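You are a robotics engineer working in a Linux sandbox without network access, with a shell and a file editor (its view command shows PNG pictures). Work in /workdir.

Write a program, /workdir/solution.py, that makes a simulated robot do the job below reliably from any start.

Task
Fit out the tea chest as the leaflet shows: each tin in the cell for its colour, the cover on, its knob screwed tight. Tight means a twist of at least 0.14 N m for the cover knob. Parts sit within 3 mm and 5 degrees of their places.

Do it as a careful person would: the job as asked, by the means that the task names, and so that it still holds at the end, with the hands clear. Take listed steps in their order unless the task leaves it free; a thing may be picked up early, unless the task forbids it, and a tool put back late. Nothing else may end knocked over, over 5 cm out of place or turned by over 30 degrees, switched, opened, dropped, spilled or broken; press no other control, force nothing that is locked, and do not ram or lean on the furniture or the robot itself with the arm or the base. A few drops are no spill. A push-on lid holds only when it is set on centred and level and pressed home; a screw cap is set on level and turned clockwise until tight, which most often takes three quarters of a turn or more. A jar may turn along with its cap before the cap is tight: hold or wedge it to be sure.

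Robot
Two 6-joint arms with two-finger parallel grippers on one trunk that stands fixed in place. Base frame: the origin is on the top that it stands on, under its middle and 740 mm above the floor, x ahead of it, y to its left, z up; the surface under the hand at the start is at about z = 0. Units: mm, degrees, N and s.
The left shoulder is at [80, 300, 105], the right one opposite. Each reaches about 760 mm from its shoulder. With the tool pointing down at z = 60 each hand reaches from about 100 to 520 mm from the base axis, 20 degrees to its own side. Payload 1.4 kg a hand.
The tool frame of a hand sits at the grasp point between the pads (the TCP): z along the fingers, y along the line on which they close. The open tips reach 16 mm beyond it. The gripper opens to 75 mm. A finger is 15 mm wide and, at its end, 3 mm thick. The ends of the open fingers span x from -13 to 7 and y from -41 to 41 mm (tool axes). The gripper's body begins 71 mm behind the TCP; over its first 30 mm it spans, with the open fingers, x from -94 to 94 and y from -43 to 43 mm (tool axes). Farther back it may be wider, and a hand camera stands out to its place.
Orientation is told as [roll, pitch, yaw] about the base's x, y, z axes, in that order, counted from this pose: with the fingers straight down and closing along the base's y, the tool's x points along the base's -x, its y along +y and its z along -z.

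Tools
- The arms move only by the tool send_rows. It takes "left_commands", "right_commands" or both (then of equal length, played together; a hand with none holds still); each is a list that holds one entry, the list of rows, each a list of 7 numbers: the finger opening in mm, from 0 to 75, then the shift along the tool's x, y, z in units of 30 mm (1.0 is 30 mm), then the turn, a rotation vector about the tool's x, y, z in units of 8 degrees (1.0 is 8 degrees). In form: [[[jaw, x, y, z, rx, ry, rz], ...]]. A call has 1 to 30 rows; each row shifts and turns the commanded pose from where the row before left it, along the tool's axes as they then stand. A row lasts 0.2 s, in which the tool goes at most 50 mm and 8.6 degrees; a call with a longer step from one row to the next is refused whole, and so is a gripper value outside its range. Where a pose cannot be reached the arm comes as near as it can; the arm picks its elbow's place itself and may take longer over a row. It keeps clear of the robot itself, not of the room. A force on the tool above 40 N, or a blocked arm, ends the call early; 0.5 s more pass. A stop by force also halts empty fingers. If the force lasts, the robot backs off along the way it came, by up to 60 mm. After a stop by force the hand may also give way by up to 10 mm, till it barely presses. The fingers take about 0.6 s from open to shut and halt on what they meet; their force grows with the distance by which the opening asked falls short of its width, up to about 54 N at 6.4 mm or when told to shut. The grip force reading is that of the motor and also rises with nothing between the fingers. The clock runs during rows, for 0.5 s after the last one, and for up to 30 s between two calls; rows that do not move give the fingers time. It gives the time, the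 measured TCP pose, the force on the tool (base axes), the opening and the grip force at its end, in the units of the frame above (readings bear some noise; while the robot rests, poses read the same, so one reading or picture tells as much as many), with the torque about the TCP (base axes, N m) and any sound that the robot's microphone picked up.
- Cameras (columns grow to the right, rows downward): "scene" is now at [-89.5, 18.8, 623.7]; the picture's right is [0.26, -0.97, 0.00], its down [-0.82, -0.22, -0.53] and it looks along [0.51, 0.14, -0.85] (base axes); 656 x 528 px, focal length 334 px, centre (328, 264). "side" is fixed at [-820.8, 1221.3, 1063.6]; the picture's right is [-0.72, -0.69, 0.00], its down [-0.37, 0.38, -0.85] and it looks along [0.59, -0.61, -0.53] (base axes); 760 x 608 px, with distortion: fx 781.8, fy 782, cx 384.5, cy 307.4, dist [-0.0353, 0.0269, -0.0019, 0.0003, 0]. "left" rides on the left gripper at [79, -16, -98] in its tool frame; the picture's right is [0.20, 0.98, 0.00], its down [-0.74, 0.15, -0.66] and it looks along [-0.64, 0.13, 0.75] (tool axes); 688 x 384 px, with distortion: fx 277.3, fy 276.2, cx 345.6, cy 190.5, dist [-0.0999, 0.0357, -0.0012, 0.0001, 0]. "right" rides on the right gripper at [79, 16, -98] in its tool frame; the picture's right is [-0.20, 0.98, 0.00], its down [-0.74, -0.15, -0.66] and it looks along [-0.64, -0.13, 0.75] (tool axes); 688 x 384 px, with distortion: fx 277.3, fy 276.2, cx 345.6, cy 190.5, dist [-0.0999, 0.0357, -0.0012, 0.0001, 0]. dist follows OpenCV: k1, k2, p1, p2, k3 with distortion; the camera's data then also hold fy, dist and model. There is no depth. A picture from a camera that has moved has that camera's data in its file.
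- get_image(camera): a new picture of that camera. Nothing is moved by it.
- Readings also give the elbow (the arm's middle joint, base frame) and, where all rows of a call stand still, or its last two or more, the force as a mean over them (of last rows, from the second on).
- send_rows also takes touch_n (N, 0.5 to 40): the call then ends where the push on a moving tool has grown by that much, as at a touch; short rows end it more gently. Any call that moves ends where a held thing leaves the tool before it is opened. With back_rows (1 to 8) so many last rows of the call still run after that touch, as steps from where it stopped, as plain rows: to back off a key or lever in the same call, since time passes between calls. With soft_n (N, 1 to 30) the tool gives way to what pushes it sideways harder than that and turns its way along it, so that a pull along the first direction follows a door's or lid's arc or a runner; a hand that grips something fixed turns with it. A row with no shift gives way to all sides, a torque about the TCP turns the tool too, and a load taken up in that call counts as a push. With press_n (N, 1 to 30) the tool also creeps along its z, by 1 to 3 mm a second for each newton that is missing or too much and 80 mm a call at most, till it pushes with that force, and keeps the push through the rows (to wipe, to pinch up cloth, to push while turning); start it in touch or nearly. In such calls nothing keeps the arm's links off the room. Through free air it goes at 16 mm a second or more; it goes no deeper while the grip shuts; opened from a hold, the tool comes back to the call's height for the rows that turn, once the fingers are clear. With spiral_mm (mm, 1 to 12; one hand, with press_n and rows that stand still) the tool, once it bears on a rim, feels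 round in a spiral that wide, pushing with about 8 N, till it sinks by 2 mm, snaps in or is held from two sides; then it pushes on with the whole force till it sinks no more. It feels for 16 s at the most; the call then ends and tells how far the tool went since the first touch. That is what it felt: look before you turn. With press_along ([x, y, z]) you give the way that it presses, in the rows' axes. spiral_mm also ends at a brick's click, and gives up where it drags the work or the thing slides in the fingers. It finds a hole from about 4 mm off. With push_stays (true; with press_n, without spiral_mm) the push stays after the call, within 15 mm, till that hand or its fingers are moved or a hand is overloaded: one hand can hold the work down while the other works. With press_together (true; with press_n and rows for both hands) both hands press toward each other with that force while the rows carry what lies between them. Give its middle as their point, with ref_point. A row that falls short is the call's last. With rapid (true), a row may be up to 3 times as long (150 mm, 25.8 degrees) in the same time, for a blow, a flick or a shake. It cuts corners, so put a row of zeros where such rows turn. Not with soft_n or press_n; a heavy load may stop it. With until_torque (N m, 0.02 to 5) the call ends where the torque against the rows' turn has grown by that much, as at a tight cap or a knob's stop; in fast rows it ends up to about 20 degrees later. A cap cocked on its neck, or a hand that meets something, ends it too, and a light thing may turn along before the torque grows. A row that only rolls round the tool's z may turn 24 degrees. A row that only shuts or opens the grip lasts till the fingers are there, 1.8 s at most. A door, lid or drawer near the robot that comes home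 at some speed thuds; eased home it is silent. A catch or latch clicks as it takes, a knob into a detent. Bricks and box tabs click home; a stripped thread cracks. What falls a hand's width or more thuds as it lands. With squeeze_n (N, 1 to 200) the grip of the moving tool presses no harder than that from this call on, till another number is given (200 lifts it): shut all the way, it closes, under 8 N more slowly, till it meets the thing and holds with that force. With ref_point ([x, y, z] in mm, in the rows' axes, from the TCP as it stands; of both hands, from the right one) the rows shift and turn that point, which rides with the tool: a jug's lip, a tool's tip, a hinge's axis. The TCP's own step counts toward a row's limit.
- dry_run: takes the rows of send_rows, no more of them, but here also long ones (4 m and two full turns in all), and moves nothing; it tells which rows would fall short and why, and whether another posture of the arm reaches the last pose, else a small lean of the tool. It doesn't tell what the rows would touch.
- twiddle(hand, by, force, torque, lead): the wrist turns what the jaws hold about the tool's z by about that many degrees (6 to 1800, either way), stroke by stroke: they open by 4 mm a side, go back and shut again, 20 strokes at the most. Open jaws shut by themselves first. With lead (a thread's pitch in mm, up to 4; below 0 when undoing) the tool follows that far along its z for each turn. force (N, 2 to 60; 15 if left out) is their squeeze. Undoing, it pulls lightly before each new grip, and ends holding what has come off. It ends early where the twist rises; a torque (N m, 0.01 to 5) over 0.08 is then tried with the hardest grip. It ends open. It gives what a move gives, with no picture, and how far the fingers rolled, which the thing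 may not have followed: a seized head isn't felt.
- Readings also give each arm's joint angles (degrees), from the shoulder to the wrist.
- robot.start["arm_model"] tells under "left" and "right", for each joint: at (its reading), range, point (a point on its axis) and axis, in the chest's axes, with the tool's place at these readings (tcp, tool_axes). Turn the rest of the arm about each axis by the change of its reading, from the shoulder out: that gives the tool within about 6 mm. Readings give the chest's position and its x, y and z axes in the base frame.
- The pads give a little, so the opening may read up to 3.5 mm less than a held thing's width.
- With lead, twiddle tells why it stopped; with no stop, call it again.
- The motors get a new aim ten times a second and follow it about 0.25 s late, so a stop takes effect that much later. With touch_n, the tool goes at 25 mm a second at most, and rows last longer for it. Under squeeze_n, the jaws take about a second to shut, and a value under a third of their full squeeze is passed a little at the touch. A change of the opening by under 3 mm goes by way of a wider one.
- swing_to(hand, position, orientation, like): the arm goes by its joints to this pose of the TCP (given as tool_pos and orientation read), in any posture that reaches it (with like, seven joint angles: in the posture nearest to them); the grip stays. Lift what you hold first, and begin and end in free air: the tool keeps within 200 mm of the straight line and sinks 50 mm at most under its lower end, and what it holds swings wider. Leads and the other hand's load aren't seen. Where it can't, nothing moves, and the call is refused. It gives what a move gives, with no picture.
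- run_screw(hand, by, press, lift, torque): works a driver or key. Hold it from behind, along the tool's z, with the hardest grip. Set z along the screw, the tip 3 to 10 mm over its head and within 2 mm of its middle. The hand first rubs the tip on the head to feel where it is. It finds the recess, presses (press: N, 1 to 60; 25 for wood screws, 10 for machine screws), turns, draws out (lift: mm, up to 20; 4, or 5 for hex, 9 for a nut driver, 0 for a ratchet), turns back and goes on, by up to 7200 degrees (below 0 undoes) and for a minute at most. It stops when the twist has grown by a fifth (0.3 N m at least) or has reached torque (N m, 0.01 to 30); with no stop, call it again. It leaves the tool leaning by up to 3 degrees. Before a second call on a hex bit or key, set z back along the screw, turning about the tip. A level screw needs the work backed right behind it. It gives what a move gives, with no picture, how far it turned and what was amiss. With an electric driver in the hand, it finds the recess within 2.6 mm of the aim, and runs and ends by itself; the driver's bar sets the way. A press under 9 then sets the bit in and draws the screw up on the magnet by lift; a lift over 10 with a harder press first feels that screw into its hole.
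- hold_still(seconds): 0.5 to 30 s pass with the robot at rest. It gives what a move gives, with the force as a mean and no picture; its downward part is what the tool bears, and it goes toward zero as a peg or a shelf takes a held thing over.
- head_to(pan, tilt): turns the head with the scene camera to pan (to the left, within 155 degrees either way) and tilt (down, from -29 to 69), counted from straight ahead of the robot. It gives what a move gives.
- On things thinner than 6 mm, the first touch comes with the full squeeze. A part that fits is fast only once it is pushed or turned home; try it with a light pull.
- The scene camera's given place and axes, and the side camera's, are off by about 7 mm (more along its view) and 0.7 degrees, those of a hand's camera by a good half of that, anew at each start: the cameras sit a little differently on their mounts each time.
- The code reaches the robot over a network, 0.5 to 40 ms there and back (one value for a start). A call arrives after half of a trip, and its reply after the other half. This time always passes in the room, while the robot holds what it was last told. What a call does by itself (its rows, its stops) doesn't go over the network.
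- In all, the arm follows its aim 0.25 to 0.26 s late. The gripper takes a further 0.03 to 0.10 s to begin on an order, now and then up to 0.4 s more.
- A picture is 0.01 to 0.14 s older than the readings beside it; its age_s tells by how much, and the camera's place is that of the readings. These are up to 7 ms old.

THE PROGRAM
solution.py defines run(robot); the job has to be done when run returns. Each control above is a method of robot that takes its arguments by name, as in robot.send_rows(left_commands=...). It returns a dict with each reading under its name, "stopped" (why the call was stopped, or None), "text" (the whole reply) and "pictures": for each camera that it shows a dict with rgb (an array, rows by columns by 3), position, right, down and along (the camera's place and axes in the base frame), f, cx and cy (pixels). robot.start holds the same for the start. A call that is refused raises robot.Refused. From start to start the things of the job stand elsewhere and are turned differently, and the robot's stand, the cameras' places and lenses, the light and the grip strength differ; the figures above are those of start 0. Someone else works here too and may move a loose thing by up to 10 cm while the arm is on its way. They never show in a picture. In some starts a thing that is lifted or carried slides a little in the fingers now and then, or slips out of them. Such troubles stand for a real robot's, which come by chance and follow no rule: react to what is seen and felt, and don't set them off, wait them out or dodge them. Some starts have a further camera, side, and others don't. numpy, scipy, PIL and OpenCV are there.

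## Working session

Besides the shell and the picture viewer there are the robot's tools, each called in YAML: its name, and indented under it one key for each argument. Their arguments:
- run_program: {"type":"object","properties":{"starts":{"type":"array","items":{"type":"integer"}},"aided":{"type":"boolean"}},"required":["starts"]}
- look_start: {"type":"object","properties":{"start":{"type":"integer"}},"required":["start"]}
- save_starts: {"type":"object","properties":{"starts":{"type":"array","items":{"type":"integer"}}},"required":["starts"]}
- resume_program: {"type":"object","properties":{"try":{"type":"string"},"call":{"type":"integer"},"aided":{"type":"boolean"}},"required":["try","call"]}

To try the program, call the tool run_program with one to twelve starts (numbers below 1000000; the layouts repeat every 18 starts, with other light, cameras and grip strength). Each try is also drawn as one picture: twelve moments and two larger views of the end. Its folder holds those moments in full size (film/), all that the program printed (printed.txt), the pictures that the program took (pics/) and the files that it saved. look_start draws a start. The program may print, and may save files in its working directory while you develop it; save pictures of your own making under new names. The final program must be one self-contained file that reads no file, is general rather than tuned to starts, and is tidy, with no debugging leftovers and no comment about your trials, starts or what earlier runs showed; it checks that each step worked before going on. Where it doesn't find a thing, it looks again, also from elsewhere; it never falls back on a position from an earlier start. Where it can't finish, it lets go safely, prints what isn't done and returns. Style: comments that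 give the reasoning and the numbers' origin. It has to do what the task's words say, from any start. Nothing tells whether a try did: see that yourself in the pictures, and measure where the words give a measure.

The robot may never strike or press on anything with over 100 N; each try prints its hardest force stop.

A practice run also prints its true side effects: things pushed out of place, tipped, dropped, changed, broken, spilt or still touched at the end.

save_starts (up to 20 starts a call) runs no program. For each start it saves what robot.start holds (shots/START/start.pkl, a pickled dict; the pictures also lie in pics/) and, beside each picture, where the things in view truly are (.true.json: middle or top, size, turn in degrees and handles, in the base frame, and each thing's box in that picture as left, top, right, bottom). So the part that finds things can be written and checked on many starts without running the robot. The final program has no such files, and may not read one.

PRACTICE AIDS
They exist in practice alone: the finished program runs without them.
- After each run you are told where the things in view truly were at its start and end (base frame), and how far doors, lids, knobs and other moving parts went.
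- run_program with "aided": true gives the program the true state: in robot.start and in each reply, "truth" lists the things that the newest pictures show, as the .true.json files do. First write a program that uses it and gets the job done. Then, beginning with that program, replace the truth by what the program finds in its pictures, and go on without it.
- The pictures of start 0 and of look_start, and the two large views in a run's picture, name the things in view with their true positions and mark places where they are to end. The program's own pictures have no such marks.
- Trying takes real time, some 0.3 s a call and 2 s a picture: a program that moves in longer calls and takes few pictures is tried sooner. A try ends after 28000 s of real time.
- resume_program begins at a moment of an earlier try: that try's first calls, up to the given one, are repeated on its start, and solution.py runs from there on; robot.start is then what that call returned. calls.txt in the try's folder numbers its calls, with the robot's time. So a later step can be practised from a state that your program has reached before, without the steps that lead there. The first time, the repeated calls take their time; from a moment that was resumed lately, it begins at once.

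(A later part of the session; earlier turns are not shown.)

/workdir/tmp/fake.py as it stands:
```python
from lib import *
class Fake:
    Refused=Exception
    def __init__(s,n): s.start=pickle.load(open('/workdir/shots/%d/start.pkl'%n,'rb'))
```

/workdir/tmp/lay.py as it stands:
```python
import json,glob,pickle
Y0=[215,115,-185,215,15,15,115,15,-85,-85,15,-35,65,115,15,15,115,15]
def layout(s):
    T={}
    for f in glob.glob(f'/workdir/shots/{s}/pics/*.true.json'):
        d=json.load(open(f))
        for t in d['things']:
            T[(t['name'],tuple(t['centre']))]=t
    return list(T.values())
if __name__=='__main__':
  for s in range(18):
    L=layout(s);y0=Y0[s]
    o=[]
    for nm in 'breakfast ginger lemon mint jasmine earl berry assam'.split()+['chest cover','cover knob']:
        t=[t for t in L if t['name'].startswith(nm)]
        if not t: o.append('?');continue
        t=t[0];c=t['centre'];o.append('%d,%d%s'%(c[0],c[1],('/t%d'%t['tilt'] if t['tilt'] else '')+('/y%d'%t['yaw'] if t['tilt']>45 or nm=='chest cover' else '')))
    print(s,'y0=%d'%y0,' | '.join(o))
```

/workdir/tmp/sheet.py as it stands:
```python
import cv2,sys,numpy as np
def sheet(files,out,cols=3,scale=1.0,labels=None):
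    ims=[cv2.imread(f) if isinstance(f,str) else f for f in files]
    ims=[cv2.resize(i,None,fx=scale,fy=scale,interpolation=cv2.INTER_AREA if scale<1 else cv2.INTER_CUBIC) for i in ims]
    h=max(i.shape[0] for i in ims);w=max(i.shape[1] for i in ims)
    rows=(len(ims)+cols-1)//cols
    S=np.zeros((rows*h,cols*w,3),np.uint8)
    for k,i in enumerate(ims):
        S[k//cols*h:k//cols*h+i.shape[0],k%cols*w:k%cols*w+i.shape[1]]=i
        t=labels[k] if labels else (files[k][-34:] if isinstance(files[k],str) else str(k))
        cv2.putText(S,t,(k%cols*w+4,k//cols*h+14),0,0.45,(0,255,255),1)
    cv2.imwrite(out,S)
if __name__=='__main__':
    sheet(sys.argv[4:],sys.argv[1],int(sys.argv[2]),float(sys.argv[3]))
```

```bash
cd /workdir && ls runs/042_start163/pics | sed -n 1,400p | tr '\n' ' ' | cut -c1-3000; cat pv; cat src/30_vision*
```

```text
000_left.json 000_left.png 000_right.json 000_right.png 000_scene.json 000_scene.png 000_side.json 000_side.png 006_scene.json 006_scene.png 011_right.json 011_right.png 015_right.json 015_right.png 022_right.json 022_right.png 026_right.json 026_right.png 031_right.json 031_right.png 036_right.json 036_right.png 040_right.json 040_right.png 045_right.json 045_right.png 051_right.json 051_right.png 056_right.json 056_right.png 064_left.json 064_left.png 069_left.json 069_left.png 074_left.json 074_left.png 078_left.json 078_left.png 083_left.json 083_left.png 088_left.json 088_left.png 092_left.json 092_left.png 097_left.json 097_left.png 102_left.json 102_left.png 106_left.json 106_left.png 109_left.json 109_left.png 113_left.json 113_left.png 118_left.json 118_left.png 123_left.json 123_left.png 127_left.json 127_left.png 132_right.json 132_right.png 137_right.json 137_right.png 141_right.json 141_right.png 146_right.json 146_right.png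 151_right.json 151_right.png 156_scene.json 156_scene.png 159_scene.json 159_scene.png 162_scene.json 162_scene.png 167_left.json 167_left.png 171_left.json 171_left.png 178_left.json 178_left.png 184_left.json 184_left.png 188_left.json 188_left.png 193_left.json 193_left.png 198_left.json 198_left.png 202_left.json 202_left.png 207_right.json 207_right.png 211_right.json 211_right.png 218_left.json 218_left.png 221_scene.json 221_scene.png 235_left.json 235_left.png 260_left.json 260_left.png 265_left.json 265_left.png 287_left.json 287_left.png 293_left.json 293_left.png 296_left.json 296_left.png 299_scene.json 299_scene.png 308_left.json 308_left.png 331_left.json 331_left.png 336_left.json 336_left.png 340_scene.json 340_scene.png 350_left.json 350_left.png 373_left.json 373_left.png 378_left.json 378_left.png 388_left.json 388_left.png 410_left.json 410_left.png 415_right.json 415_right.png 418_right.json 418_right.png 421_scene.json 421_scene.png 432_right.json 432_right.png 436_right.json 436_right.png 440_right.json 440_right.png 445_right.json 445_right.png 449_right.json 449_right.png 456_scene.json 456_scene.png 459_scene.json 459_scene.png 462_scene.json 462_scene.png 464_left.json 464_left.png 468_left.json 468_left.png 472_left.json 472_left.png 476_left.json 476_left.png 480_left.json 480_left.png 483_right.json 483_right.png 487_right.json 487_right.png 491_right.json 491_right.png 495_right.json 495_right.png 499_right.json 499_right.png 506_scene.json 506_scene.png 509_scene.json 509_scene.png 512_scene.json 512_scene.png 516_right.json 516_right.png 520_right.json 520_right.png 522_left.json 522_left.png 526_left.json 526_left.png 531_left.json 531_left.png 535_left.json 535_left.png 540_left.json 540_left.png 542_right.json 542_right.png 546_right.json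 546_right.png 551_right.json 551_right.png 556_right.json 556_right.png 560_right.json 560_right.png 565_scene.json 565_scene.png 568_scene.json 568_scene.png 571_scene.json 571_scene.png 575_right.json 575_right.png 579_right.json 579_right.p
#!/usr/bin/env python3
"""pv RUN n n ... [RUN n n ...] -> tmp/a.png"""
import sys,os; sys.path.insert(0,'/workdir/tmp')
if os.path.exists('/workdir/tmp/a.png'): os.remove('/workdir/tmp/a.png')
from off import *
ims=[];L=[]
for a in sys.argv[1:]:
    if '_' in a: run=a
    else:
        n=min(numbers(run),key=lambda k:abs(k-int(a))); ims.append(img(load(run,n),1,.75)); L.append('%s %d'%(run,n))
sheet(ims,'/workdir/tmp/a.png',int(os.environ.get('C',2)),float(os.environ.get('S',1)),L)
# ---------------------------------------------------------------- measuring in pictures

# What a mark of a model looks like in a picture.
OUTLINE, DARK_INSIDE, LIGHT_INSIDE, LINE = range(4)


def marks(points, tangents, outward, kind):
    """Marks are rows of ten numbers: a point, its edge's direction, the way out, the kind."""
    rows = np.empty((len(points), 10))
    rows[:, :3], rows[:, 3:6], rows[:, 6:9], rows[:, 9] = points, tangents, outward, kind
    return rows


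def line_marks(a, b, outward, kind, gap=5.0):
    a, b = np.array(a, float), np.array(b, float)
    count = max(2, int(length(b - a) / gap))
    return marks(a + np.outer((np.arange(count) + 0.5) / count, b - a), unit(b - a), outward, kind)


def ring_marks(middle, radius, kind, count):
    spokes = circle(count)
    return marks(middle + radius * spokes, spokes[:, [1, 0, 2]] * [-1, 1, 0], spokes, kind)


def box_marks(box, eye, kind=OUTLINE, gap=5.0):
    """The outline of a box as an eye sees it."""
    eye = eye - box.middle
    rows = [np.empty((0, 10))]
    for along, one, other in ((X, Y, Z), (Y, Z, X), (Z, X, Y)):
        for a, b in itertools.product((one, -one), (other, -other)):
            sees_a, sees_b = (eye @ n > abs(box.half @ n) for n in (a, b))
            if sees_a != sees_b:
                middle, reach = box.middle + (a + b) * box.half, along * box.half
                rows.append(line_marks(middle - reach, middle + reach, a + b, kind, gap))
    return np.vstack(rows)


def turned_marks(profile, eye, gap):
    """The outline of a turned shape, whose profile lists (radius, z) from foot to top."""
    corners = np.array([(0, profile[0][1]), *profile, (0, profile[-1][1])], float)
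    normals = unit(np.diff(corners, axis=0)[:, ::-1] * [1, -1]) + [1e-9, 0]
    # Each face of the profile is in view up to this angle on either side of the eye.
    cosines = corners[:-1, 0] - normals[:, 1] / normals[:, 0] * (eye[2] - corners[:-1, 1])
    spreads = np.degrees(np.arccos(np.clip(cosines / (length(eye[:2]) + 1e-9), -1, 1)))
    rows = []
    for ends in (heading(eye) + spreads, heading(eye) - spreads):
        for face, (radius, z) in enumerate(profile, 1):
            arc = ends[face - 1:face + 1]
            spokes = circle(round(math.radians(np.ptp(arc)) * radius / gap), *arc)
            out, up = normals[face - 1] + normals[face]
            rows.append(marks(radius * spokes + z * Z, spokes[:, [1, 0, 2]] * [-1, 1, 0],
                              out * spokes + up * Z, OUTLINE))
            if 0 < spreads[face] < 180 and corners[face + 1, 1] - z > gap:
                spoke = circle(1, ends[face], ends[face])[0]
                a, b = corners[face:face + 2] @ [spoke, Z]
                rows.append(line_marks(a, b, normals[face] @ [spoke, Z], OUTLINE, gap))
    rows = np.vstack(rows)
    # A mark with more of the shape before or behind it is no outline.
    rays = rows[:, :3] + np.linspace(-30, 30, 21)[:, None, None] * unit(rows[:, :3] - eye)
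    radii = np.interp(rays[..., 2], corners[1:-1, 1], corners[1:-1, 0], 0, 0)
    return rows[(length(rays[..., :2]) > radii - 0.3).all(0)]


def sample(image, pixels):
    """An image's values at pixel places of any array shape."""
    flat = np.clip(pixels, -1e4, 1e4).astype(np.float32).reshape(-1, 2)
    count = len(flat)
    grid = np.resize(flat, (count // 1024 + 1, 1024, 2))  # remap wants a picture-like map
    values = cv2.remap(image, grid, None, cv2.INTER_LINEAR, borderMode=cv2.BORDER_REPLICATE)
    return values.reshape(-1, *image.shape[2:])[:count].reshape(pixels.shape[:-1] + image.shape[2:])


class View:
    """A picture with its lens and the best known pose of its camera."""

    def __init__(self, picture, pose=None):
        self.pose = self.stated_pose(picture) if pose is None else pose
        self.focal = np.array([picture["f"], picture.get("fy", picture["f"])])
        self.centre = np.array([picture["cx"], picture["cy"]]) - 0.5  # to pixel middles
        self.lens = np.array(picture.get("dist", np.zeros(5)), float)
        self.size = np.array(picture["rgb"].shape[1::-1])
        self.raw = np.array(picture["rgb"], np.uint8)  # dozens of views are kept, so as bytes
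        self.gains = self.white_balance()
        self.matches = {}
        self.screens = []  # the robot's own parts, which may stand in the way

    @staticmethod
    def stated_pose(picture):
        axes = np.array([picture["right"], picture["down"], picture["along"]], float).T
        return frame(picture["position"], spin(spin_of(axes)))

    def white_balance(self):
        """Gains that take out the colour cast. The board and the worktop are grey and white, and
        they make up most of the brighter half of what is seen of the work area."""
        rgb = self.raw.astype(np.float32)
        ground = np.mgrid[60:560:12, -560:620:12, 0:1].reshape(3, -1).T
        seen = sample(rgb, self.project(ground[self.shows(ground)]))
        if len(seen) < 30:
            seen = rgb[::8, ::8].reshape(-1, 3)
        seen = seen[seen.min(1) >= np.percentile(seen.min(1), 60)]
        return 0.65 / np.maximum(np.median(seen, 0), 25)

    @property
    def rgb(self):
        return cv2.transform(self.raw.astype(np.float32), np.diag(self.gains))

    @property
    def hsv(self):
        return cv2.cvtColor(cv2.GaussianBlur(self.rgb, (0, 0), 0.8), cv2.COLOR_RGB2HSV)

    @property
    def eye(self):
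        return self.pose[:3, 3]

    def grain(self):
        """Each pixel's edge as a vector at twice its angle, so that both sides of a line
        add up and clutter cancels. Its length goes from 0 (plain) to 1 (a clear edge)."""
        logs = cv2.GaussianBlur(np.log(self.rgb + 0.08), (0, 0), 0.8)
        across, down = np.gradient(logs, axis=(1, 0))
        doubled = np.dstack([(across ** 2 - down ** 2).sum(2), 2 * (across * down).sum(2)])
        return cv2.GaussianBlur(doubled / (length(doubled)[..., None] + 0.015 ** 2), (0, 0), 1.2)

    def project(self, points):
        """The pixels at which points show, by OpenCV's lens model."""
        local = (np.asarray(points, float) - self.eye) @ self.pose[:3, :3]
        depth = np.maximum(local[..., 2], 1e-3)
        x, y = np.clip(local[..., 0] / depth, -9, 9), np.clip(local[..., 1] / depth, -9, 9)
        k1, k2, p1, p2, k3 = self.lens
        square = np.minimum(x * x + y * y, 3)  # the lens formula folds back outside the picture
        gain = 1 + square * (k1 + square * (k2 + square * k3))
        return self.centre + self.focal * np.stack(
            [x * gain + 2 * p1 * x * y + p2 * (square + 2 * x * x),
             y * gain + p1 * (square + 2 * y * y) + 2 * p2 * x * y], -1)

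    def on_level(self, pixels, height):
        """Where the rays through pixels meet a level plane (far away if they never do)."""
        plain = (np.asarray(pixels, float).reshape(-1, 1, 2) - self.centre) / self.focal
        plain = cv2.undistortPoints(plain, np.eye(3), self.lens).reshape(-1, 2)
        rays = np.c_[plain, np.ones(len(plain))] @ self.pose[:3, :3].T
        return self.eye + rays * ((height - self.eye[2]) / np.minimum(rays[:, 2], -1e-3))[:, None]

    def shows(self, points, others=(), grow=2.0):
        """Which points lie in the picture and behind none of the other things."""
        pixels = self.project(points)
        seen = ((pixels > 4) & (pixels < self.size - 5)).all(-1)
        for other in others:
            seen &= ~other.hides(self.eye, points, grow)
        return seen

    def unscreened(self):
        """For every eighth pixel, whether it sees past the robot to the worktop."""
        pixels = np.mgrid[:self.size[0]:8, :self.size[1]:8].T
        seen = self.shows(self.on_level(pixels, 30), self.screens, 0)
        return seen.reshape(pixels.shape[:2]).astype(np.float32)

    def sharpness(self, points):
        """The pixels to a mm at points near the worktop; 0 where they are out of sight."""
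        pixels = self.project(points)
        border = np.clip(np.minimum(pixels, self.size - pixels).min(-1) / 30, 0, 1)
        return (self.focal[0] / length(points - self.eye) * border
                * sample(self.unscreened, pixels / 8))


class Trace:
    """A thing's marks in one view, with the picture's profile across each of them."""

    STEP = 0.5  # px between the samples of a profile

    def __init__(self, view, thing, pose, others, reach):
        rows = thing.facing_marks(carry(inverse(pose), view.eye))
        seen = view.shows(carry(pose, rows[:, :3]), [*others, *view.screens])
        rows, self.exposed = rows[seen], seen.sum() / max(len(seen), 1)
        self.points, self.kinds = rows[:, :3], rows[:, 9].astype(int)

        def drift(ways):
            return (view.project(carry(pose, self.points + 0.01 * ways)) - self.pixels) / 0.01

        self.pixels = view.project(carry(pose, self.points))
        normals = unit(drift(rows[:, 3:6])[:, ::-1] * [1, -1])
        self.normals = normals * np.sign((normals * drift(rows[:, 6:9])).sum(1) + 1e-9)[:, None]
        # How many pixels each mark moves outward for each mm and degree of the pose.
        ways = [X, Y, Z] + [np.radians(np.cross(axis, self.points)) for axis in (X, Y, Z)]
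        self.slopes = np.stack([(drift(way) * self.normals).sum(1) for way in ways], 1)
        self.offsets = np.arange(-round(reach) - 4, round(reach) + 4.1, self.STEP)
        self.rate(view, thing)

    def rate(self, view, thing):
        """Scores each place on each profile from 0 to 1 for how well it fits the mark's kind."""
        places = self.pixels[:, None] + self.offsets[:, None] * self.normals[:, None]
        aside = self.normals[:, None, ::-1] * [1, -1]
        colours = sample(view.rgb, np.array([places - aside, places, places + aside])).mean(0)
        # A camera blurs light, not grey values, so edges are placed with gamma 2.2 undone.
        edge = length(gaussian_filter1d(colours ** 2.2, 1.6, 1, order=1))
        logs = np.log(colours + 0.08)
        step = gaussian_filter1d(logs, 1.6, 1, order=1) / self.STEP
        bend = gaussian_filter1d(logs - logs.mean(1, keepdims=True), 2.2, 1, order=2) / self.STEP ** 2
        like = sample(thing.likeness(view), places)
        inside, outside = np.roll(like, 5, 1), np.roll(like, -5, 1)
        slant = 0.5 * length(step)  # the shoulder of a step is no line
        strengths = np.array([length(step) * (0.3 + 0.7 * inside) * (1 - thing.distinct * outside),
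                              1.7 * step.mean(2), -1.7 * step.mean(2), length(bend) - slant])
        each = np.arange(len(self.kinds))
        self.strength = np.maximum(strengths[self.kinds, each], 0)
        self.strength[:, :6] = self.strength[:, -6:] = 0
        # A change of 3 % a pixel is about three times the cameras' grain.
        self.score = self.strength ** 2 / (self.strength ** 2 + 0.03 ** 2)
        self.sharp = np.where((self.kinds != LINE)[:, None], edge, length(bend))
        self.rising = np.tanh(8 * step.mean(2)) * (self.kinds != LINE)[:, None]

    def support(self, changes, slack):
        """The summed score of the marks for each of many changes of the pose."""
        score = self.score * np.sqrt(self.strength / (maximum_filter1d(self.strength, 9, 1) + 1e-6))
        score = gaussian_filter1d(maximum_filter1d(score, 1 + 2 * int(slack), 1), slack, 1)
        at = np.rint((changes @ self.slopes.T - self.offsets[0]) / self.STEP).astype(int)
        return score[np.arange(len(score)), np.clip(at, 0, len(self.offsets) - 1)].sum(1)

    def peaks(self, width):
        """For each mark: the offset of its best edge nearby, its score, and its sense."""
        each = np.arange(len(self.kinds))
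        at = (self.strength * np.exp(-0.5 * (self.offsets / width) ** 2)).argmax(1)
        score, rising = self.score[each, at], self.rising[each, at]
        around = np.clip(at, 4, len(self.offsets) - 5)[:, None] + np.arange(-3, 4)
        at = around[each, self.sharp[each[:, None], around].argmax(1)]
        low, top, high = (self.sharp[each, at + k] for k in (-1, 0, 1))
        between = np.clip((high - low) / (2 * np.maximum(2 * top - low - high, 1e-9)), -0.5, 0.5)
        return self.offsets[at] + between * self.STEP, score, rising


class Fit:
    """A thing's pose, fitted to its edges in some views.

    doubt: how far off the first guess may be (one sigma, in the thing's own axes).
    Afterwards, spread is the covariance of the pose, exposed tells which part of the marks
    is in view, count how many were found where the pose puts them, and share which part of
    those in view that is. lines tells how many marks on printed lines were found beyond
    half of them; that is what tells a tin's top from its foot.
    """

    NOISE = 0.5  # px; thrice the scatter of a mark, as neighbouring marks err together

    def __init__(self, thing, views, guess, doubt, others=()):
        self.thing, self.views, self.others = thing, views, others
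        self.guess, self.doubt = guess, np.array(doubt, float)
        self.pose = guess
        self.count = self.share = self.lines = self.exposed = 0
        self.spread = np.diag(self.doubt ** 2)
        for scale in (1.0, 0.3):
            self.search(scale)
        for width in (2.0, 1.5, 1.2):
            self.polish(width)
        sketch(self)  #DEV

    def traces(self, reach):
        traces = [Trace(view, self.thing, self.pose, self.others, reach) for view in self.views]
        return [trace for trace in traces if len(trace.kinds)]

    def search(self, scale):
        """Tries many poses at once and closes in on the best, so stray edges don't mislead."""
        slopes = [trace.slopes for trace in self.traces(1)]
        if not slopes:
            return
        slopes = np.vstack(slopes)
        traces = self.traces(np.clip(2.5 * scale * length(slopes * self.doubt).max(), 3, 45))
        so_far = change_between(self.guess, self.pose)
        dice = np.random.default_rng(0)
        changes = dice.normal(size=(2500, 6)) * self.doubt * scale * 1.2
        for _ in range(6):
            slack = np.clip((changes @ slopes.T).std(0).mean() / 2.5, 1, 6)
            worth = sum(trace.support(changes, slack) for trace in traces)
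            worth -= 0.004 * len(slopes) * (((so_far + changes) / self.doubt) ** 2).sum(1)
            best = changes[np.argsort(-worth)[:25]]
            scatter = dice.normal(size=(700, 25)) @ (best - best.mean(0)) / 5
            changes = np.vstack([best, best[dice.integers(10, size=700)] + 0.7 * scatter])
        self.pose = nudged(self.pose, best[0])

    def polish(self, width):
        """Robust least squares. A seventh unknown takes up how far light bleeds into dark."""
        traces = self.traces(4)
        if not traces:
            return
        offsets, scores, rising = np.hstack([trace.peaks(width) for trace in traces])
        slopes = np.c_[np.vstack([trace.slopes for trace in traces]), rising]
        firmness = 1 / np.r_[self.doubt, 0.15] ** 2
        so_far = np.r_[change_between(self.guess, self.pose), 0]
        change = np.zeros(7)
        for _ in range(6):
            misses = offsets - slopes @ change
            weights = scores / (1 + (misses / (0.7 * width)) ** 2) ** 2 / self.NOISE ** 2
            spread = np.linalg.inv(slopes.T * weights @ slopes + np.diag(firmness))
            change = spread @ (slopes.T @ (weights * offsets) - firmness * so_far)
        self.pose, self.spread = nudged(self.pose, change), spread[:6, :6]
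        found = (np.abs(misses) < 1.2) & (scores > 0.4)
        self.count, self.share = int(found.sum()), float(found.mean())
        self.lines = (found - 0.5) @ (np.hstack([trace.kinds for trace in traces]) == LINE)
        self.exposed = max(trace.exposed for trace in traces)

    def colour(self):
        """From 0 to 1: how well the thing's colour shows."""
        probes = carry(self.pose, self.thing.probes)
        likes = np.hstack([self.thing.probe(view, probes)[view.shows(probes, [*self.others, *view.screens])]
                           for view in self.views])
        return min(1, likes.mean() / 0.7) if len(likes) else 0.7

    @property
    def shape(self):
        """From 0 to 1: how well its edges show."""
        return self.share * min(1, self.exposed / 0.4)

    @property
    def merit(self):
        return self.shape * self.colour


def promise(thing, view, points):
    """How much there is of both a thing's colour and of edges about some points."""
    blur = min(20, 14 * view.focal[0] / np.median(length(points - view.eye)))
    return sample(np.sqrt(cv2.blur(length(view.grain), (int(3.5 * blur),) * 2).clip(0, 0.2))
                  * cv2.GaussianBlur(thing.likeness(view), (0, 0), blur / 3), view.project(points))


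def resemblance(thing, view, rest, places):
    """How well a thing's edges and colour match a view, for places that lie close together."""
    pose = frame(places.mean(0)) @ rest
    rows = thing.facing_marks(carry(inverse(pose), view.eye))
    rows = rows[::1 + len(rows) // 60]
    x, y = unit(view.project(carry(pose, rows[:, :3] + 0.1 * rows[:, 3:6]))
                - view.project(carry(pose, rows[:, :3]))).T
    grain = sample(view.grain, view.project(places[:, None] + carry(rest, rows[:, :3])))
    return ((grain * np.c_[y * y - x * x, -2 * x * y]).sum((1, 2)) / max(len(rows), 1)
            * thing.probe(view, places[:, None] + carry(rest, thing.probes)).mean(1))


def guesses_for(thing, views, rests, places, others=()):
    """The likeliest few poses of a thing that rests at one of many places, clear of others.
    Views count by their sharpness, and a place that few of them show counts for less."""
    middle = carry(rests[0], thing.probes).mean(0)
    for other in others:
        places = places[other.distance(places + middle) > 12]
    middles = places + middle
    weights = np.array([view.sharpness(middles) for view in views])
    hope = sum(weight * promise(thing, view, middles) for weight, view in zip(weights, views))
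    hope = hope / (weights.sum(0) + 0.5)
    numbers = np.floor(places[:, :2] / 80) @ [1, 100]  # within a tile, the thing looks alike
    tiles = sorted((np.flatnonzero(numbers == number) for number in np.unique(numbers[hope > 0.01])),
                   key=lambda tile: -hope[tile].max())
    found = []
    for tile in tiles[:thing.TILES]:
        tile = tile[hope[tile] > 0.4 * hope[tile].max()]
        group, weight = places[tile], weights[:, tile]
        best = [k for k in np.argsort(-weight.sum(1))[:6] if weight[k].any()]
        # Views disagree by some millimetres, so a place also profits from its neighbours.
        gaps, neighbours = KDTree(group).query(group, range(1, min(len(group), 13) + 1))
        for rest in rests:
            worth = sum(weight[k] * (resemblance(thing, views[k], rest, group)[neighbours]
                                     * np.exp(-(gaps / 10) ** 2)).max(1) for k in best)
            worth = worth / (weight[best].sum(0) + 0.5)
            found.append((worth.max(), frame(group[worth.argmax()]) @ rest))
    found.sort(key=lambda entry: -entry[0])
    poses = []
    for worth, pose in found:
        if len(poses) == 5 or worth < 0.5 * found[0][0] and poses:
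            break
        if not (any(thing.is_near(pose, other, 15, 25) for other in poses)
                or any(thing.clashes(pose, other) for other in others)):
            poses.append(pose)
    return poses


def borne_out(thing, views, guess, doubt, others):
    """Fits a guess in each of its four best views. Gives their joint merit and the pose."""
    points = carry(guess, thing.probes)
    weights = np.array([(view.sharpness(points) * view.shows(points, others)).mean() for view in views])
    best = [k for k in np.argsort(-weights)[:4] if weights[k] > 0.1]
    fits = [Fit(thing, [views[k]], guess, doubt, others) for k in best]
    shapes = weights[best] * [fit.shape * (1 + 0.005 * fit.lines) for fit in fits]
    if not shapes.any():
        return 0.0, guess
    change = np.average([change_between(guess, fit.pose) for fit in fits], 0, shapes ** 3)
    colour = np.mean(sorted(fit.colour for fit in fits)[-2:])  # in some views a glare bleaches it
    note('  borne', thing.name, guess[:3, 3].round(), round(angle_between(guess[:3, 2], Z)), np.array(best), weights[best], shapes / weights[best], np.array([fit.colour for fit in fits]), '-> %.2f' % (colour * shapes.sum() / (weights[best].sum() + 0.3)))  #DEV
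    return colour * shapes.sum() / (weights[best].sum() + 0.3), nudged(guess, change)
```

```bash
cd /workdir && ls runs | grep 042; grep -n "CHECKPOINT\|SETBACK" runs/042_start163/printed.txt | head -20; sed -n 380,400p runs/042_start163/calls.txt | cut -c1-200; cat tmp/off.py
```

```text
042_start146
042_start149
042_start152
042_start163
042_start173
042_start177
380 548.5 s hold_still
381 548.5 s get_image
382 549.7 s send_rows
383 551.2 s send_rows
384 552.9 s send_rows
385 555.3 s send_rows
386 557.0 s send_rows
387 558.2 s send_rows
388 559.9 s send_rows
389 562.4 s send_rows
390 563.2 s swing_to
391 563.9 s send_rows
392 564.0 s get_image
393 567.0 s send_rows
394 567.7 s swing_to
395 568.5 s send_rows
396 568.5 s get_image
397 572.4 s send_rows
398 573.1 s swing_to
399 573.8 s send_rows
400 573.9 s get_image
from lib import *
import glob
from sheet import sheet
from lay import layout
from fake import Fake
class A(Arm):
    def __init__(s,side,joints,opening,values):
        s.side,s.joints,s.opening,s.lean=side,joints,opening,np.zeros(6);s.calibration=Calibration(side);s.calibration.values=values
def load(run,n,values=None):
    run=glob.glob('/workdir/runs/%s*'%run)[0]
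    d=pickle.load(open('%s/v%03d.pkl'%(run,n),'rb'));N=sorted(int(f.split('/v')[-1][:-4]) for f in glob.glob(run+'/v*.pkl'));f=sorted(glob.glob(run+'/pics/*.png'),key=lambda f:int(f.split('/')[-1].split('_')[0]))[N.index(n)-len(N)]
    d['picture']['rgb']=cv2.imread(f)[...,::-1].copy()
    arms=[A(*a) for a in d['arms']]
    if values and 'side' in d:
        c=Calibration(d['side']);c.values=values[d['side']];d['tool']=c.tool(d['joints'],d['lean']);d['pose']=d['tool']@c.mount()
    v=View(d['picture'],d['pose']);v.d=d;v.arms=arms;v.n=n
    v.screens=[Hand(d['side'],d['opening'],d['tool'])]+arms[d['side']>0].body() if 'side' in d else arms[0].body()+arms[1].body()
    return v
def numbers(run): return sorted(int(f.split('/v')[-1][:-4]) for f in glob.glob('/workdir/runs/%s*/v*.pkl'%run))
def img(v,s=2,g=.6): return cv2.resize((np.clip(v.rgb[...,::-1]*1.2,0,1)**g*255).astype(np.uint8),None,fx=s,fy=s,interpolation=cv2.INTER_CUBIC)
def dots(im,v,P,s=2,c=(0,255,0),r=1):
    for p in v.project(P): cv2.circle(im,tuple(int(x) for x in np.clip(((p+.5)*s-.5)*16,-1e6,1e6)),int(16*r),c,-1,cv2.LINE_AA,4)
def rect(v,o,a,b,ra,rb,s=4,grid=10,g=.5):
    A_,B_=np.meshgrid(np.arange(ra[0],ra[1],1/s),np.arange(rb[0],rb[1],1/s))
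    im=sample(img(v,4,g),(v.project(o+A_[...,None]*a+B_[...,None]*b)+.5)*4-.5).copy()
    for x in range(-200,200,grid):
        for y in range(-200,200,grid):
            cv2.circle(im,(int((x-ra[0])*s),int((y-rb[0])*s)),2 if x==0 or y==0 else 1,(0,0,255) if x%(5*grid)==0 or y%(5*grid)==0 else (0,200,0),-1)
    return im
def bench(run,label='cal'):
    f=sorted(glob.glob('/workdir/runs/%s*/ck_*_%s.pk'%(run,label)))[-1]
    job=restored(Fake(int(run.split('start')[1])%18),open(f,'rb').read());return job,DEV['calls']
def true_of(s,part,job):
    from lay import Y0
    key={'cover':'chest cover','knob':'cover knob'}.get(part.name,part.name.split()[0])
    L=[l for l in layout(s%18) if l['name'].startswith(key)]
    kit=job.board.pose
    return [(carry(kit,np.array(l['centre'])-[338,Y0[s%18],48*(part.name=='cover')]),l['tilt'],l['yaw']) for l in L]
```

```bash
cd /workdir && ./pv 042_start163 378 381 392 396 400 404; ls runs/042_start163/ck*; ./rg 042_start163 478 780 200 | grep -v borne | head -40
```

```text
runs/042_start163/ck_181_cal.pk
runs/042_start163/ck_199_heldlongdivider.pk
runs/042_start163/ck_225_recover.pk
runs/042_start163/ck_253_longdivider.pk
runs/042_start163/ck_268_heldshortdivider1.pk
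runs/042_start163/ck_295_shortdivider1.pk
runs/042_start163/ck_308_heldshortdivider2.pk
runs/042_start163/ck_335_shortdivider2.pk
runs/042_start163/ck_344_heldshortdivider3.pk
runs/042_start163/ck_370_shortdivider3.pk
runs/042_start163/ck_388_recover.pk
runs/042_start163/ck_573_recover.pk
[478 691] spot breakfast tin ('0.21', array([392., -404., 19.]), array([-0.34, 0.43, -0.84]))
[527 763] spot breakfast tin ('0.21', array([392., -404., 19.]), array([-0.34, 0.43, -0.84]))
[535 779] spot breakfast tin ('0.21', array([392., -404., 19.]), array([-0.33, 0.44, -0.83]))
[573 834] SETBACK the breakfast tin isn't where it was expected [([386.0, -377.0, 24.0], -142.0, 90)]
[573 834] CHECKPOINT recover real 1003 cpu 182 mem 379
[585 844] spot breakfast tin ('0.27', array([393., -402., 35.]), array([-0.15, -0.03, -0.99]))
[593 858] spot breakfast tin ('0.24', array([392., -404., 35.]), array([-0.08, 0.03, -1. ]))
[606 877] spot breakfast tin ('0.30', array([393., -405., 19.]), array([-0.03, 0.01, -1. ]))
[614 894] spot breakfast tin ('0.32', array([389., -408., 18.]), array([0.1 , -0.06, -0.99]))
[663 962] spot breakfast tin ('0.32', array([389., -408., 18.]), array([0.1 , -0.06, -0.99]))
[671 980] spot breakfast tin ('0.34', array([389., -405., 18.]), array([0.1 , 0.09, -0.99]))
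[719 1047] spot breakfast tin ('0.34', array([389., -405., 18.]), array([0.1 , 0.09, -0.99]))
[727 1066] spot breakfast tin ('0.34', array([389., -405., 18.]), array([0.1 , 0.09, -0.99]))
[767 1132] SETBACK the breakfast tin isn't where it was expected [([386.0, -377.0, 24.0], -142.0, 90)]
[767 1132] NOT DONE the breakfast tin isn't where it was expected
[769 1137] END real 1287 cpu 244
```

View /workdir/tmp/a.png

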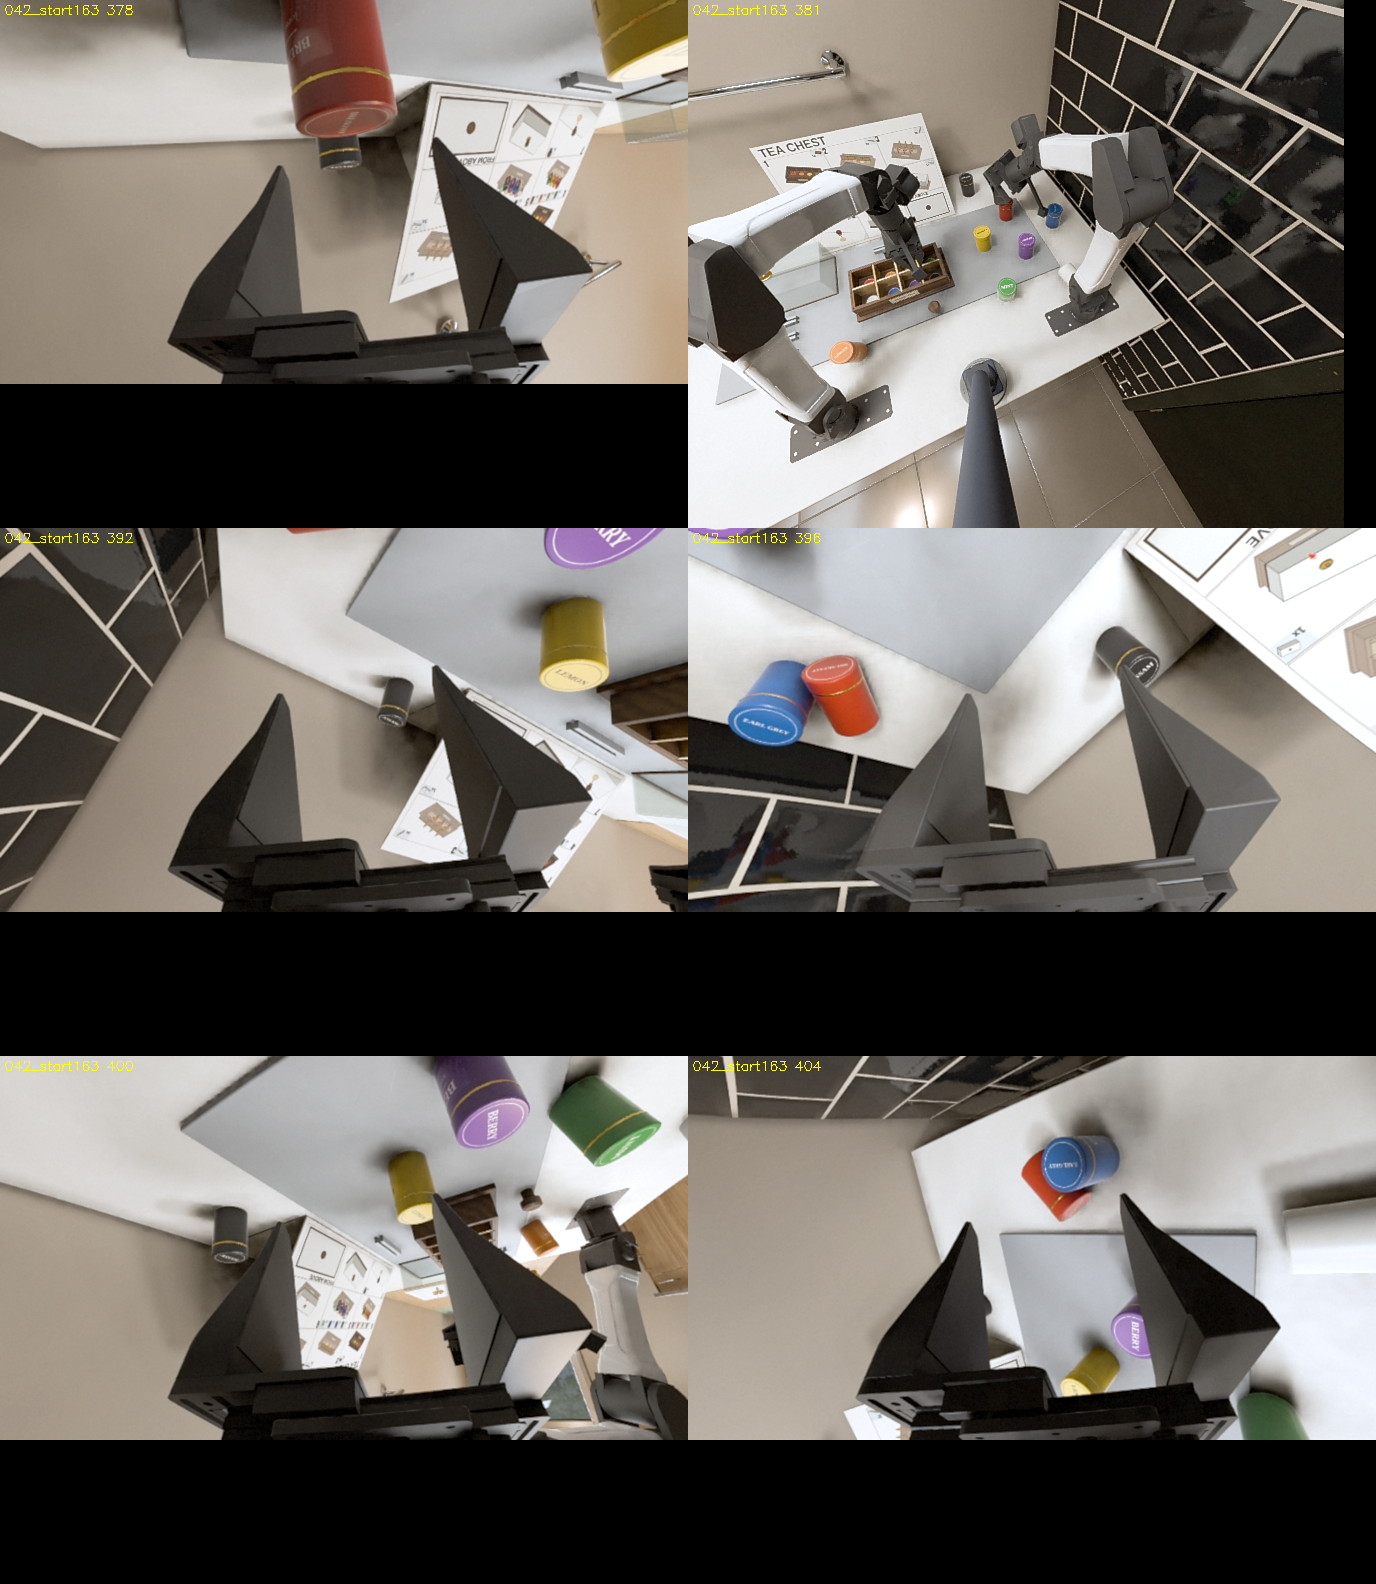

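```bash
cd /workdir && cat src/70_handling*
```

```text
# ---------------------------------------------------------------- picking and putting

# One carry: a hold (see there) is taken on the part at its start and let go at its goal.
Move = collections.namedtuple("Move", "cost arm hold start goal is_last")


class Handling(Bench):
    """Chooses holds, takes parts up and sets them down."""

    HOVER = 38.0  # over a hold: the tips are then about 20 mm over the part

    # ------------------------------------------------------------ planning

    @property
    def holder(self):
        """The arm that holds a part, if one does."""
        return next((arm for arm in self.arms if arm.load), None)

    def holds(self, part):
        """The holds on a part; if it is in a hand, first the one that it has now."""
        return ([inverse(self.holder.grip)] if self.holder else []) + part.holds()

    def awkwardness(self, arm, part, tools, opening, rise):
        """For some poses of the tool, how awkward it is to hold a part there and to draw off
        by a rise: near 0 in plenty of room, about 10 where it is tight, inf where it can't be."""
        costs, postures = np.full(len(tools), np.inf), {}
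        yielded = min(len(self.mishaps), 2)  # mm of the safety margins, given up once a step has gone wrong
        # The hand comes from above, and its pads lean by 30 degrees at most.
        for number in np.flatnonzero((tools[:, 2, 2] < -0.45) & (np.abs(tools[:, 2, 1]) < 0.52)):
            tool = tools[number]
            low = arm.calibration.joints(tool)
            high = arm.calibration.joints(drawn_off(tool, rise)) if leeway(low) > 3 else None
            if leeway(high) > 3:
                own = min(arm.own_gap(low, opening + 4), arm.own_gap(high, opening + 4))
                if own > 3 - 2 * yielded:
                    postures[number] = low
                    costs[number] = (12 / min(leeway(low), leeway(high)) + 8 * np.exp(-own / 6)
                                     + 15 * (1 + tool[2, 2]) + 8 * abs(tool[2, 1])
                                     + max(0, 55 - high[2]) / 3  # stretched out, the arm aims badly
                                     + sum(8 * np.exp(-length(low - joints) / 40)
                                           for one, joints in self.mishaps if one is arm))
        if postures:
            near = [thing for thing in self.obstacles(arm, part) if thing.distance(tools[0, :3, 3]) < 400]
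            gaps = arm.gaps(postures.values(), near, opening + 4)
            if length(tools[0, :3, 3] - shoulder(-arm.side)) < 250:
                gaps = np.vstack([gaps, self.elbow_room(arm, postures.values()) - APART - 10])
            tightness = 7 * np.exp(-gaps / 3) + 2 * np.exp(-gaps / 12)
            costs[list(postures)] += np.where(gaps > -yielded, tightness, np.inf).sum(0)
        return costs

    def options(self, part, pose, rise=HOVER):
        """For each arm and hold that works on a part at a pose: how awkward it is, and on
        which twin of the pose it is least so."""
        twins, holds, options = np.array(part.twins(pose)), np.array(self.holds(part)), {}
        openings = np.array([part.openings(hold)[0] for hold in holds])
        for arm, opening in itertools.product(self.arms, set(openings)):
            numbers = np.flatnonzero(openings == opening)
            tools = (twins @ holds[numbers, None]).reshape(-1, 4, 4)
            costs = self.awkwardness(arm, part, tools, opening, rise).reshape(len(numbers), -1)
            options.update({(arm, number): (cost.min() + part.frailty(holds[number]), twins[cost.argmin()])
                            for number, cost in zip(numbers, costs) if cost.min() < np.inf})
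        return options

    def free_spots(self, part, rest, count):
        """Level places in front of the robot with much room around them, far apart and in easy
        reach. The first one suits both arms."""
        spots = self.spots[::7]
        spots = spots[(self.board.distance(spots) < 70) & (spots[:, 0] > 150)]
        under, around_it = spots[:, None] + 50 * circle(8), spots[:, None] + carry(rest, part.skin())
        level = self.grounded(under)[..., 2].min(1) == self.grounded(np.hstack([under, around_it]))[..., 2].max(1)
        reach = np.array([length((spots - shoulder(arm.side))[:, :2]) for arm in self.arms])
        around = [thing for thing in self.obstacles(self.arms[0], part) if thing not in (self.worktop, self.board)]
        middles = spots[:, None] + part.footprint @ rest[:3, :3].T + 20 * Z
        room = np.min([thing.distance(middles) for thing in around], (0, 2))
        worth = (np.minimum(room, 110) - np.abs(reach - 370).min(0) / 6 - length(spots - part.place) / 15
                 - 1000 * ~(level & (room > 45)))
        chosen = [(worth - np.maximum(reach.max(0) - 430, 0) / 2).argmax()]
        while len(chosen) < count:
            worth = worth - 100 * np.exp(-length(spots - spots[chosen[-1]]) / 120)
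            chosen.append(worth.argmax())
        return [spots[number] for number in set(chosen) if level[number] and room[number] > 45]

    def plan(self, part, ends):
        """The first move of the easiest way to one of some ends, each given by its options.
        Where no hold serves both there and here, the part is set down on the way, standing
        or lying, and taken anew."""
        taking = {(self.holder, 0): (0, part.pose)} if self.holder else self.options(part, part.pose)
        holds, stops = self.holds(part), []
        onward = collections.defaultdict(lambda: (np.inf, None, False))  # from each hold: cost, goal, is_last

        def offer(options, further, is_last):
            for key, (cost, twin) in options.items():
                if cost + further < onward[key][0]:
                    onward[key] = cost + further, twin, is_last

        def easiest(options):
            return min((Move(cost + onward[key][0], key[0], holds[key[1]], twin, *onward[key][1:])
                        for key, (cost, twin) in options.items()),
                       key=lambda move: move.cost, default=Move(np.inf, *[None] * 5))

        for end in ends:
            offer(end, 0, True)
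        for rests, bearable in ((part.stances(), 20), (part.upsets(), 32)):
            if taking and rests and easiest(taking).cost > bearable:
                stops += self.stops(part, rests)
                for stop in stops * 3:  # up to three stops in a row, each counting 5
                    offer(stop, 5 + easiest(stop).cost, False)
        move = easiest(taking)
        note('plan', part.name, len(taking), '%.1f' % move.cost, *(() if move.cost == np.inf else (move.arm.name, 'home' if move.is_last else (move.goal[:3, 3].round(), move.goal[:3, 2]), 'tilt %.0f' % angle_between(move.hold[:3, 2], -Z), move.hold[:3, 3].round(), move.arm.calibration.joints(move.start @ move.hold).round(), move.arm.calibration.joints(move.goal @ move.hold).round())))  #DEV
        return move

    def stops(self, part, rests):
        """The options of a part at some free spots."""
        return [self.options(part, frame(spot) @ rest) for rest in rests for spot in self.free_spots(part, rest, 4)]

    def make_room(self, part):
        """Sets aside another part if that makes a part much easier to take."""
        def ease():
            return min((cost for cost, _ in self.options(part, part.pose).values()), default=np.inf)

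        cramped = ease()
        for other in sorted(self.things(part, *self.done), key=lambda one: one.distance(part.place)):
            if other.stances() and other.distance(part.place) < 200:
                pose, other.pose = other.pose, None
                freed, other.pose = ease(), pose
                if freed + 10 < cramped:
                    move = self.plan(other, self.stops(other, other.stances() + other.upsets()[:-1:3]))
                    if move.cost < 40:
                        self.take(other, move)
                        self.set_down(move.arm, move.goal)
                        return True
        return False

    # ------------------------------------------------------------ measuring on the way

    def refit(self, part, view, doubt=None):
        """Corrects a part's pose from a close view. False if it isn't about there."""
        ground = self.grounded(part.place) + FLOOR * Z * self.chest.encloses(part.place)
        variants = part.variants(part.pose, ground) if doubt is None else [(part.pose, doubt, 0)]
        fits = {Fit(part, [view], guess, doubt, self.things(part)): handicap for guess, doubt, handicap in variants}
        fit = max(fits, key=lambda one: (one.share + one.merit) / 2 + 0.02 * one.lines - fits[one])
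        pose = part.twin_like(fit.pose, part.pose)
        note('refit', part.name, change_between(part.pose, pose).round(1), fit.count, 'merit %.2f share %.2f exposed %.2f lines %d' % (fit.merit, fit.share, fit.exposed, fit.lines), np.array([f.share for f in fits]))  #DEV
        # A glare may bleach it and the fingers may hide much of it, so its edges count most.
        is_there = fit.merit > part.ENOUGH or fit.share > 0.65 and (fit.merit > 0.15 or fit.lines > 8)
        if is_there:
            part.pose = pose
        return is_there

    def refit_chest(self, view):
        """The chest stands loose, and what is left of the arm's error differs from place to
        place, so it is measured again wherever something goes in."""
        chest = self.chest
        level = frame([*chest.place[:2], BOARD_TOP], spin(heading(chest.pose[:3, 0]) * Z))
        fit = Fit(chest, [view], level, [3, 3, 1.5, 0.35, 0.35, 1], self.things(chest))
        note('chest', change_between(level, fit.pose), fit.count, '%.2f' % fit.share, np.sqrt(np.diag(fit.spread)))  #DEV
        if fit.share < 0.45 or fit.count < (20 if fit.share > 0.8 else 30):
            return False
        chest.pose = fit.pose
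        return True

    def refit_load(self, arm, view):
        """Corrects how the load sits in the fingers. False if it can't be made out there."""
        part, best, wide = arm.load, Find(0.45, None), [4, 1, 4, 1, 4, 1]
        # The wide searches are for a part that has slid, or, if it is round and nothing else
        # fits, has swung about the pads. They are sooner misled, so they must fit better.
        searches = [(0, 1, 0), (0, wide, 0.08), (0, 0.6, 0.04)]
        swings = [(swing, wide, 0.2) for swing in (30, -30, 55, -55, 80, -80) if isinstance(part, Turned)]
        for number, (swing, scale, handicap) in enumerate(searches + swings):
            if number == len(searches) and best.pose is not None:
                break
            guess = nudged(arm.tool, [0, 0, 5, 0, swing, 0]) @ raised(arm.grip, -5)
            fit = Fit(part, [view], guess, part.HELD_DOUBT * scale, self.things(part))
            is_gripped = Thing(part.name, fit.pose, part.solids).distance(carry(arm.tool, (TIP - 3) * Z)) < 1
            note('load', part.name, change_between(part.pose, fit.pose), fit.count, '%.2f' % fit.share, is_gripped, 'w', arm.opening)  #DEV
            if (is_gripped or fit.share > 0.85) and fit.share - handicap > best.merit:
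                best = Find(fit.share - handicap, fit.pose)
            if best.merit > 0.8 - handicap:
                break
        if best.pose is not None:
            part.pose, arm.grip = best.pose, inverse(arm.tool) @ best.pose
        return best.pose is not None

    def measure_load(self, arm):
        """Measures the load, and gives the view. If it has swung far, the move must be planned anew."""
        view, expected = self.hand_view(arm), arm.load.pose
        if not (self.refit_load(arm, view) and arm.load.is_near(arm.load.pose, expected, 25, 15)):
            raise Setback("the %s doesn't sit in the fingers as it did" % arm.load.name)
        return view

    # ------------------------------------------------------------ taking and leaving

    def check_neighbours(self, part, close_view):
        """Someone may have moved a thing that stood near the part, and so perhaps under the
        hand. Those that the hand's camera can't see are looked at with the head. A thing goes
        100 mm at most, and the fingers need 70 mm around the part."""
        unchecked = [other for other in self.things(part, *self.sought)
                     if other.stances() and other.distance(part.place) < 170]
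        views = itertools.chain([close_view], self.scene_views([heading(part.place - self.mast[-1].place)]))
        for view, doubt in zip(views, ([3, 3, 2, 3, 3, 2], [8, 8, 4, 3, 3, 2])):
            fits = [Fit(other, [view], other.pose, doubt, self.things(other)) for other in unchecked]
            note('   neighbours', view is close_view, *['%s %.2f %.2f' % (fit.thing.name[:3], fit.exposed, fit.merit) for fit in fits])  #DEV
            for fit in fits:
                if fit.exposed > 0.6 and fit.merit < 0.1 and fit.share < 0.6:  # neither its colour nor its edges
                    raise Missing(fit.thing)
            unchecked = [fit.thing for fit in fits if fit.exposed <= 0.6 and fit.merit < fit.thing.ENOUGH]
            if not unchecked:
                break

    def sight(self, part, move):
        """Brings the hand over a part and measures the part from there."""
        arm, part.pose = move.arm, move.start
        least = part.openings(move.hold)[0]

        def awkwardness():
            return self.awkwardness(arm, part, np.array([part.pose @ move.hold]), least, self.HOVER)[0]

        planned, hover = awkwardness(), arm.reach(drawn_off(part.pose @ move.hold, self.HOVER))
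        # The wider the fingers are open, the less of the part they hide.
        arm.jaw = max(np.linspace(OPEN, least, 5), key=lambda jaw: min(self.room(arm, part, hover, jaw), 14))
        self.travel(arm, arm.lifted(hover, 20))
        for _ in range(3):
            expected = part.pose
            arm.glide(drawn_off(part.pose @ move.hold, self.HOVER))
            view = self.hand_view(arm)
            if not self.refit(part, view):
                raise Missing(part)
            if awkwardness() > planned + 6:
                raise Setback("the %s lies otherwise than it seemed" % part.name)
            if part.is_near(part.pose, expected, 4, 4):
                break
        self.check_neighbours(part, view)

    def room(self, arm, part, posture, opening):
        """How far a hand that is at a part stays from all else that stands about."""
        return min(arm.clearances([posture], self.obstacles(arm, part, self.worktop, self.board), opening)[0],
                   2 * arm.own_gap(posture, opening))

    def take(self, part, move):
        """Grips a part and lifts it."""
        arm = move.arm
        self.attempt = arm, arm.reach(move.start @ move.hold)
        self.sight(part, move)
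        tool, (least, most) = part.pose @ move.hold, part.openings(move.hold)
        # The fingers go down half way between the part and whatever is beside it.
        arm.jaw = max(np.linspace(most, least, 5),
                      key=lambda jaw: min(self.room(arm, part, arm.reach(tool), jaw), 3 + (jaw - least) / 2))
        arm.settle(drawn_off(tool, self.HOVER - 8), TIP * Z, 1.0 + (arm.jaw - least) / 12)
        arm.glide(tool, 40)
        miss = change_between(tool, arm.tool)
        note('at hold', miss.round(1), arm.jaw)  #DEV
        if length(miss[:3]) > 6:
            raise Setback("the fingers don't get round the %s" % part.name)
        if length(miss[[0, 2]]) > 1.5:
            arm.settle(tool, TIP * Z, 1.0)
        self.origin = arm.tool
        arm.set_jaw(0)
        note('gripped', arm.opening, change_between(self.origin, arm.tool).round(1))  #DEV
        if arm.is_empty:
            raise Missing(part)
        # Closing centres the part between the pads, and leaves it as it was along them.
        along = change_between(self.origin, tool) * [1, 0, 1, 0, 1, 0]
        arm.bear(part, nudged(np.eye(4), along) @ inverse(move.hold))
        if part in self.dividers and part.rails:
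            self.racks.append(Thing("rack", part.pose, part.rails))
            part.rails = []
        self.attempt, self.fumbles = (arm, arm.reach(move.goal @ move.hold)), 0
        arm.glide(drawn_off(arm.tool, part.ABOVE if self.chest.encloses(part.place) else self.HOVER - 8), 50)

    def let_go(self, arm, opening, rise):
        """Takes the strain off the arm, so that it doesn't spring, opens and draws off."""
        arm.relax()
        arm.bear(None)
        arm.set_jaw(opening)
        arm.glide(drawn_off(arm.tool, rise), 50)

    def come_over(self, arm, tool):
        """Carries the load to over a pose: if the arm can, so high that it may have swung down."""
        overs = [drawn_off(tool, rise) for rise in (65, 55, 45, self.HOVER - 8)]
        over = next((over for over in overs if leeway(arm.calibration.joints(over)) > 3
                     and self.room(arm, arm.load, arm.reach(over), arm.opening) > 10), overs[-1])
        self.travel(arm, arm.reach(over))

    def set_down(self, arm, goal):
        """Sets the load down at a free spot."""
        self.come_over(arm, goal @ inverse(arm.grip))
        self.check_neighbours(arm.load, self.measure_load(arm))
        self.lower(arm, goal @ inverse(arm.grip))

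    def put_back(self, arm):
        """Sets the load down where it was taken."""
        self.come_over(arm, self.origin)
        self.lower(arm, self.origin)

    def lower(self, arm, tool):
        """Lowers the load step by step until it bears on something with about 4 N, and lets go of it."""
        for rise in np.linspace(arm.tool[2, 3] - tool[2, 3], -7, 7)[1:]:
            aim = drawn_off(tool, rise)
            arm.push([aim], 2)
            if arm.tool[2, 3] > aim[2, 3] + 8 and arm.load in self.dividers:  # caught on the rack's edge
                arm.push([frame(aside * arm.load.pose[:3, 1]) @ aim for aside in (7, -7, 0)], 4)
            note('   lower', '%.1f' % rise, arm.tool[:3, 3] - aim[:3, 3])  #DEV
            if arm.tool[2, 3] > aim[2, 3] + 8:
                break
        self.let_go(arm, arm.load.openings(inverse(arm.grip))[1], self.HOVER)
```

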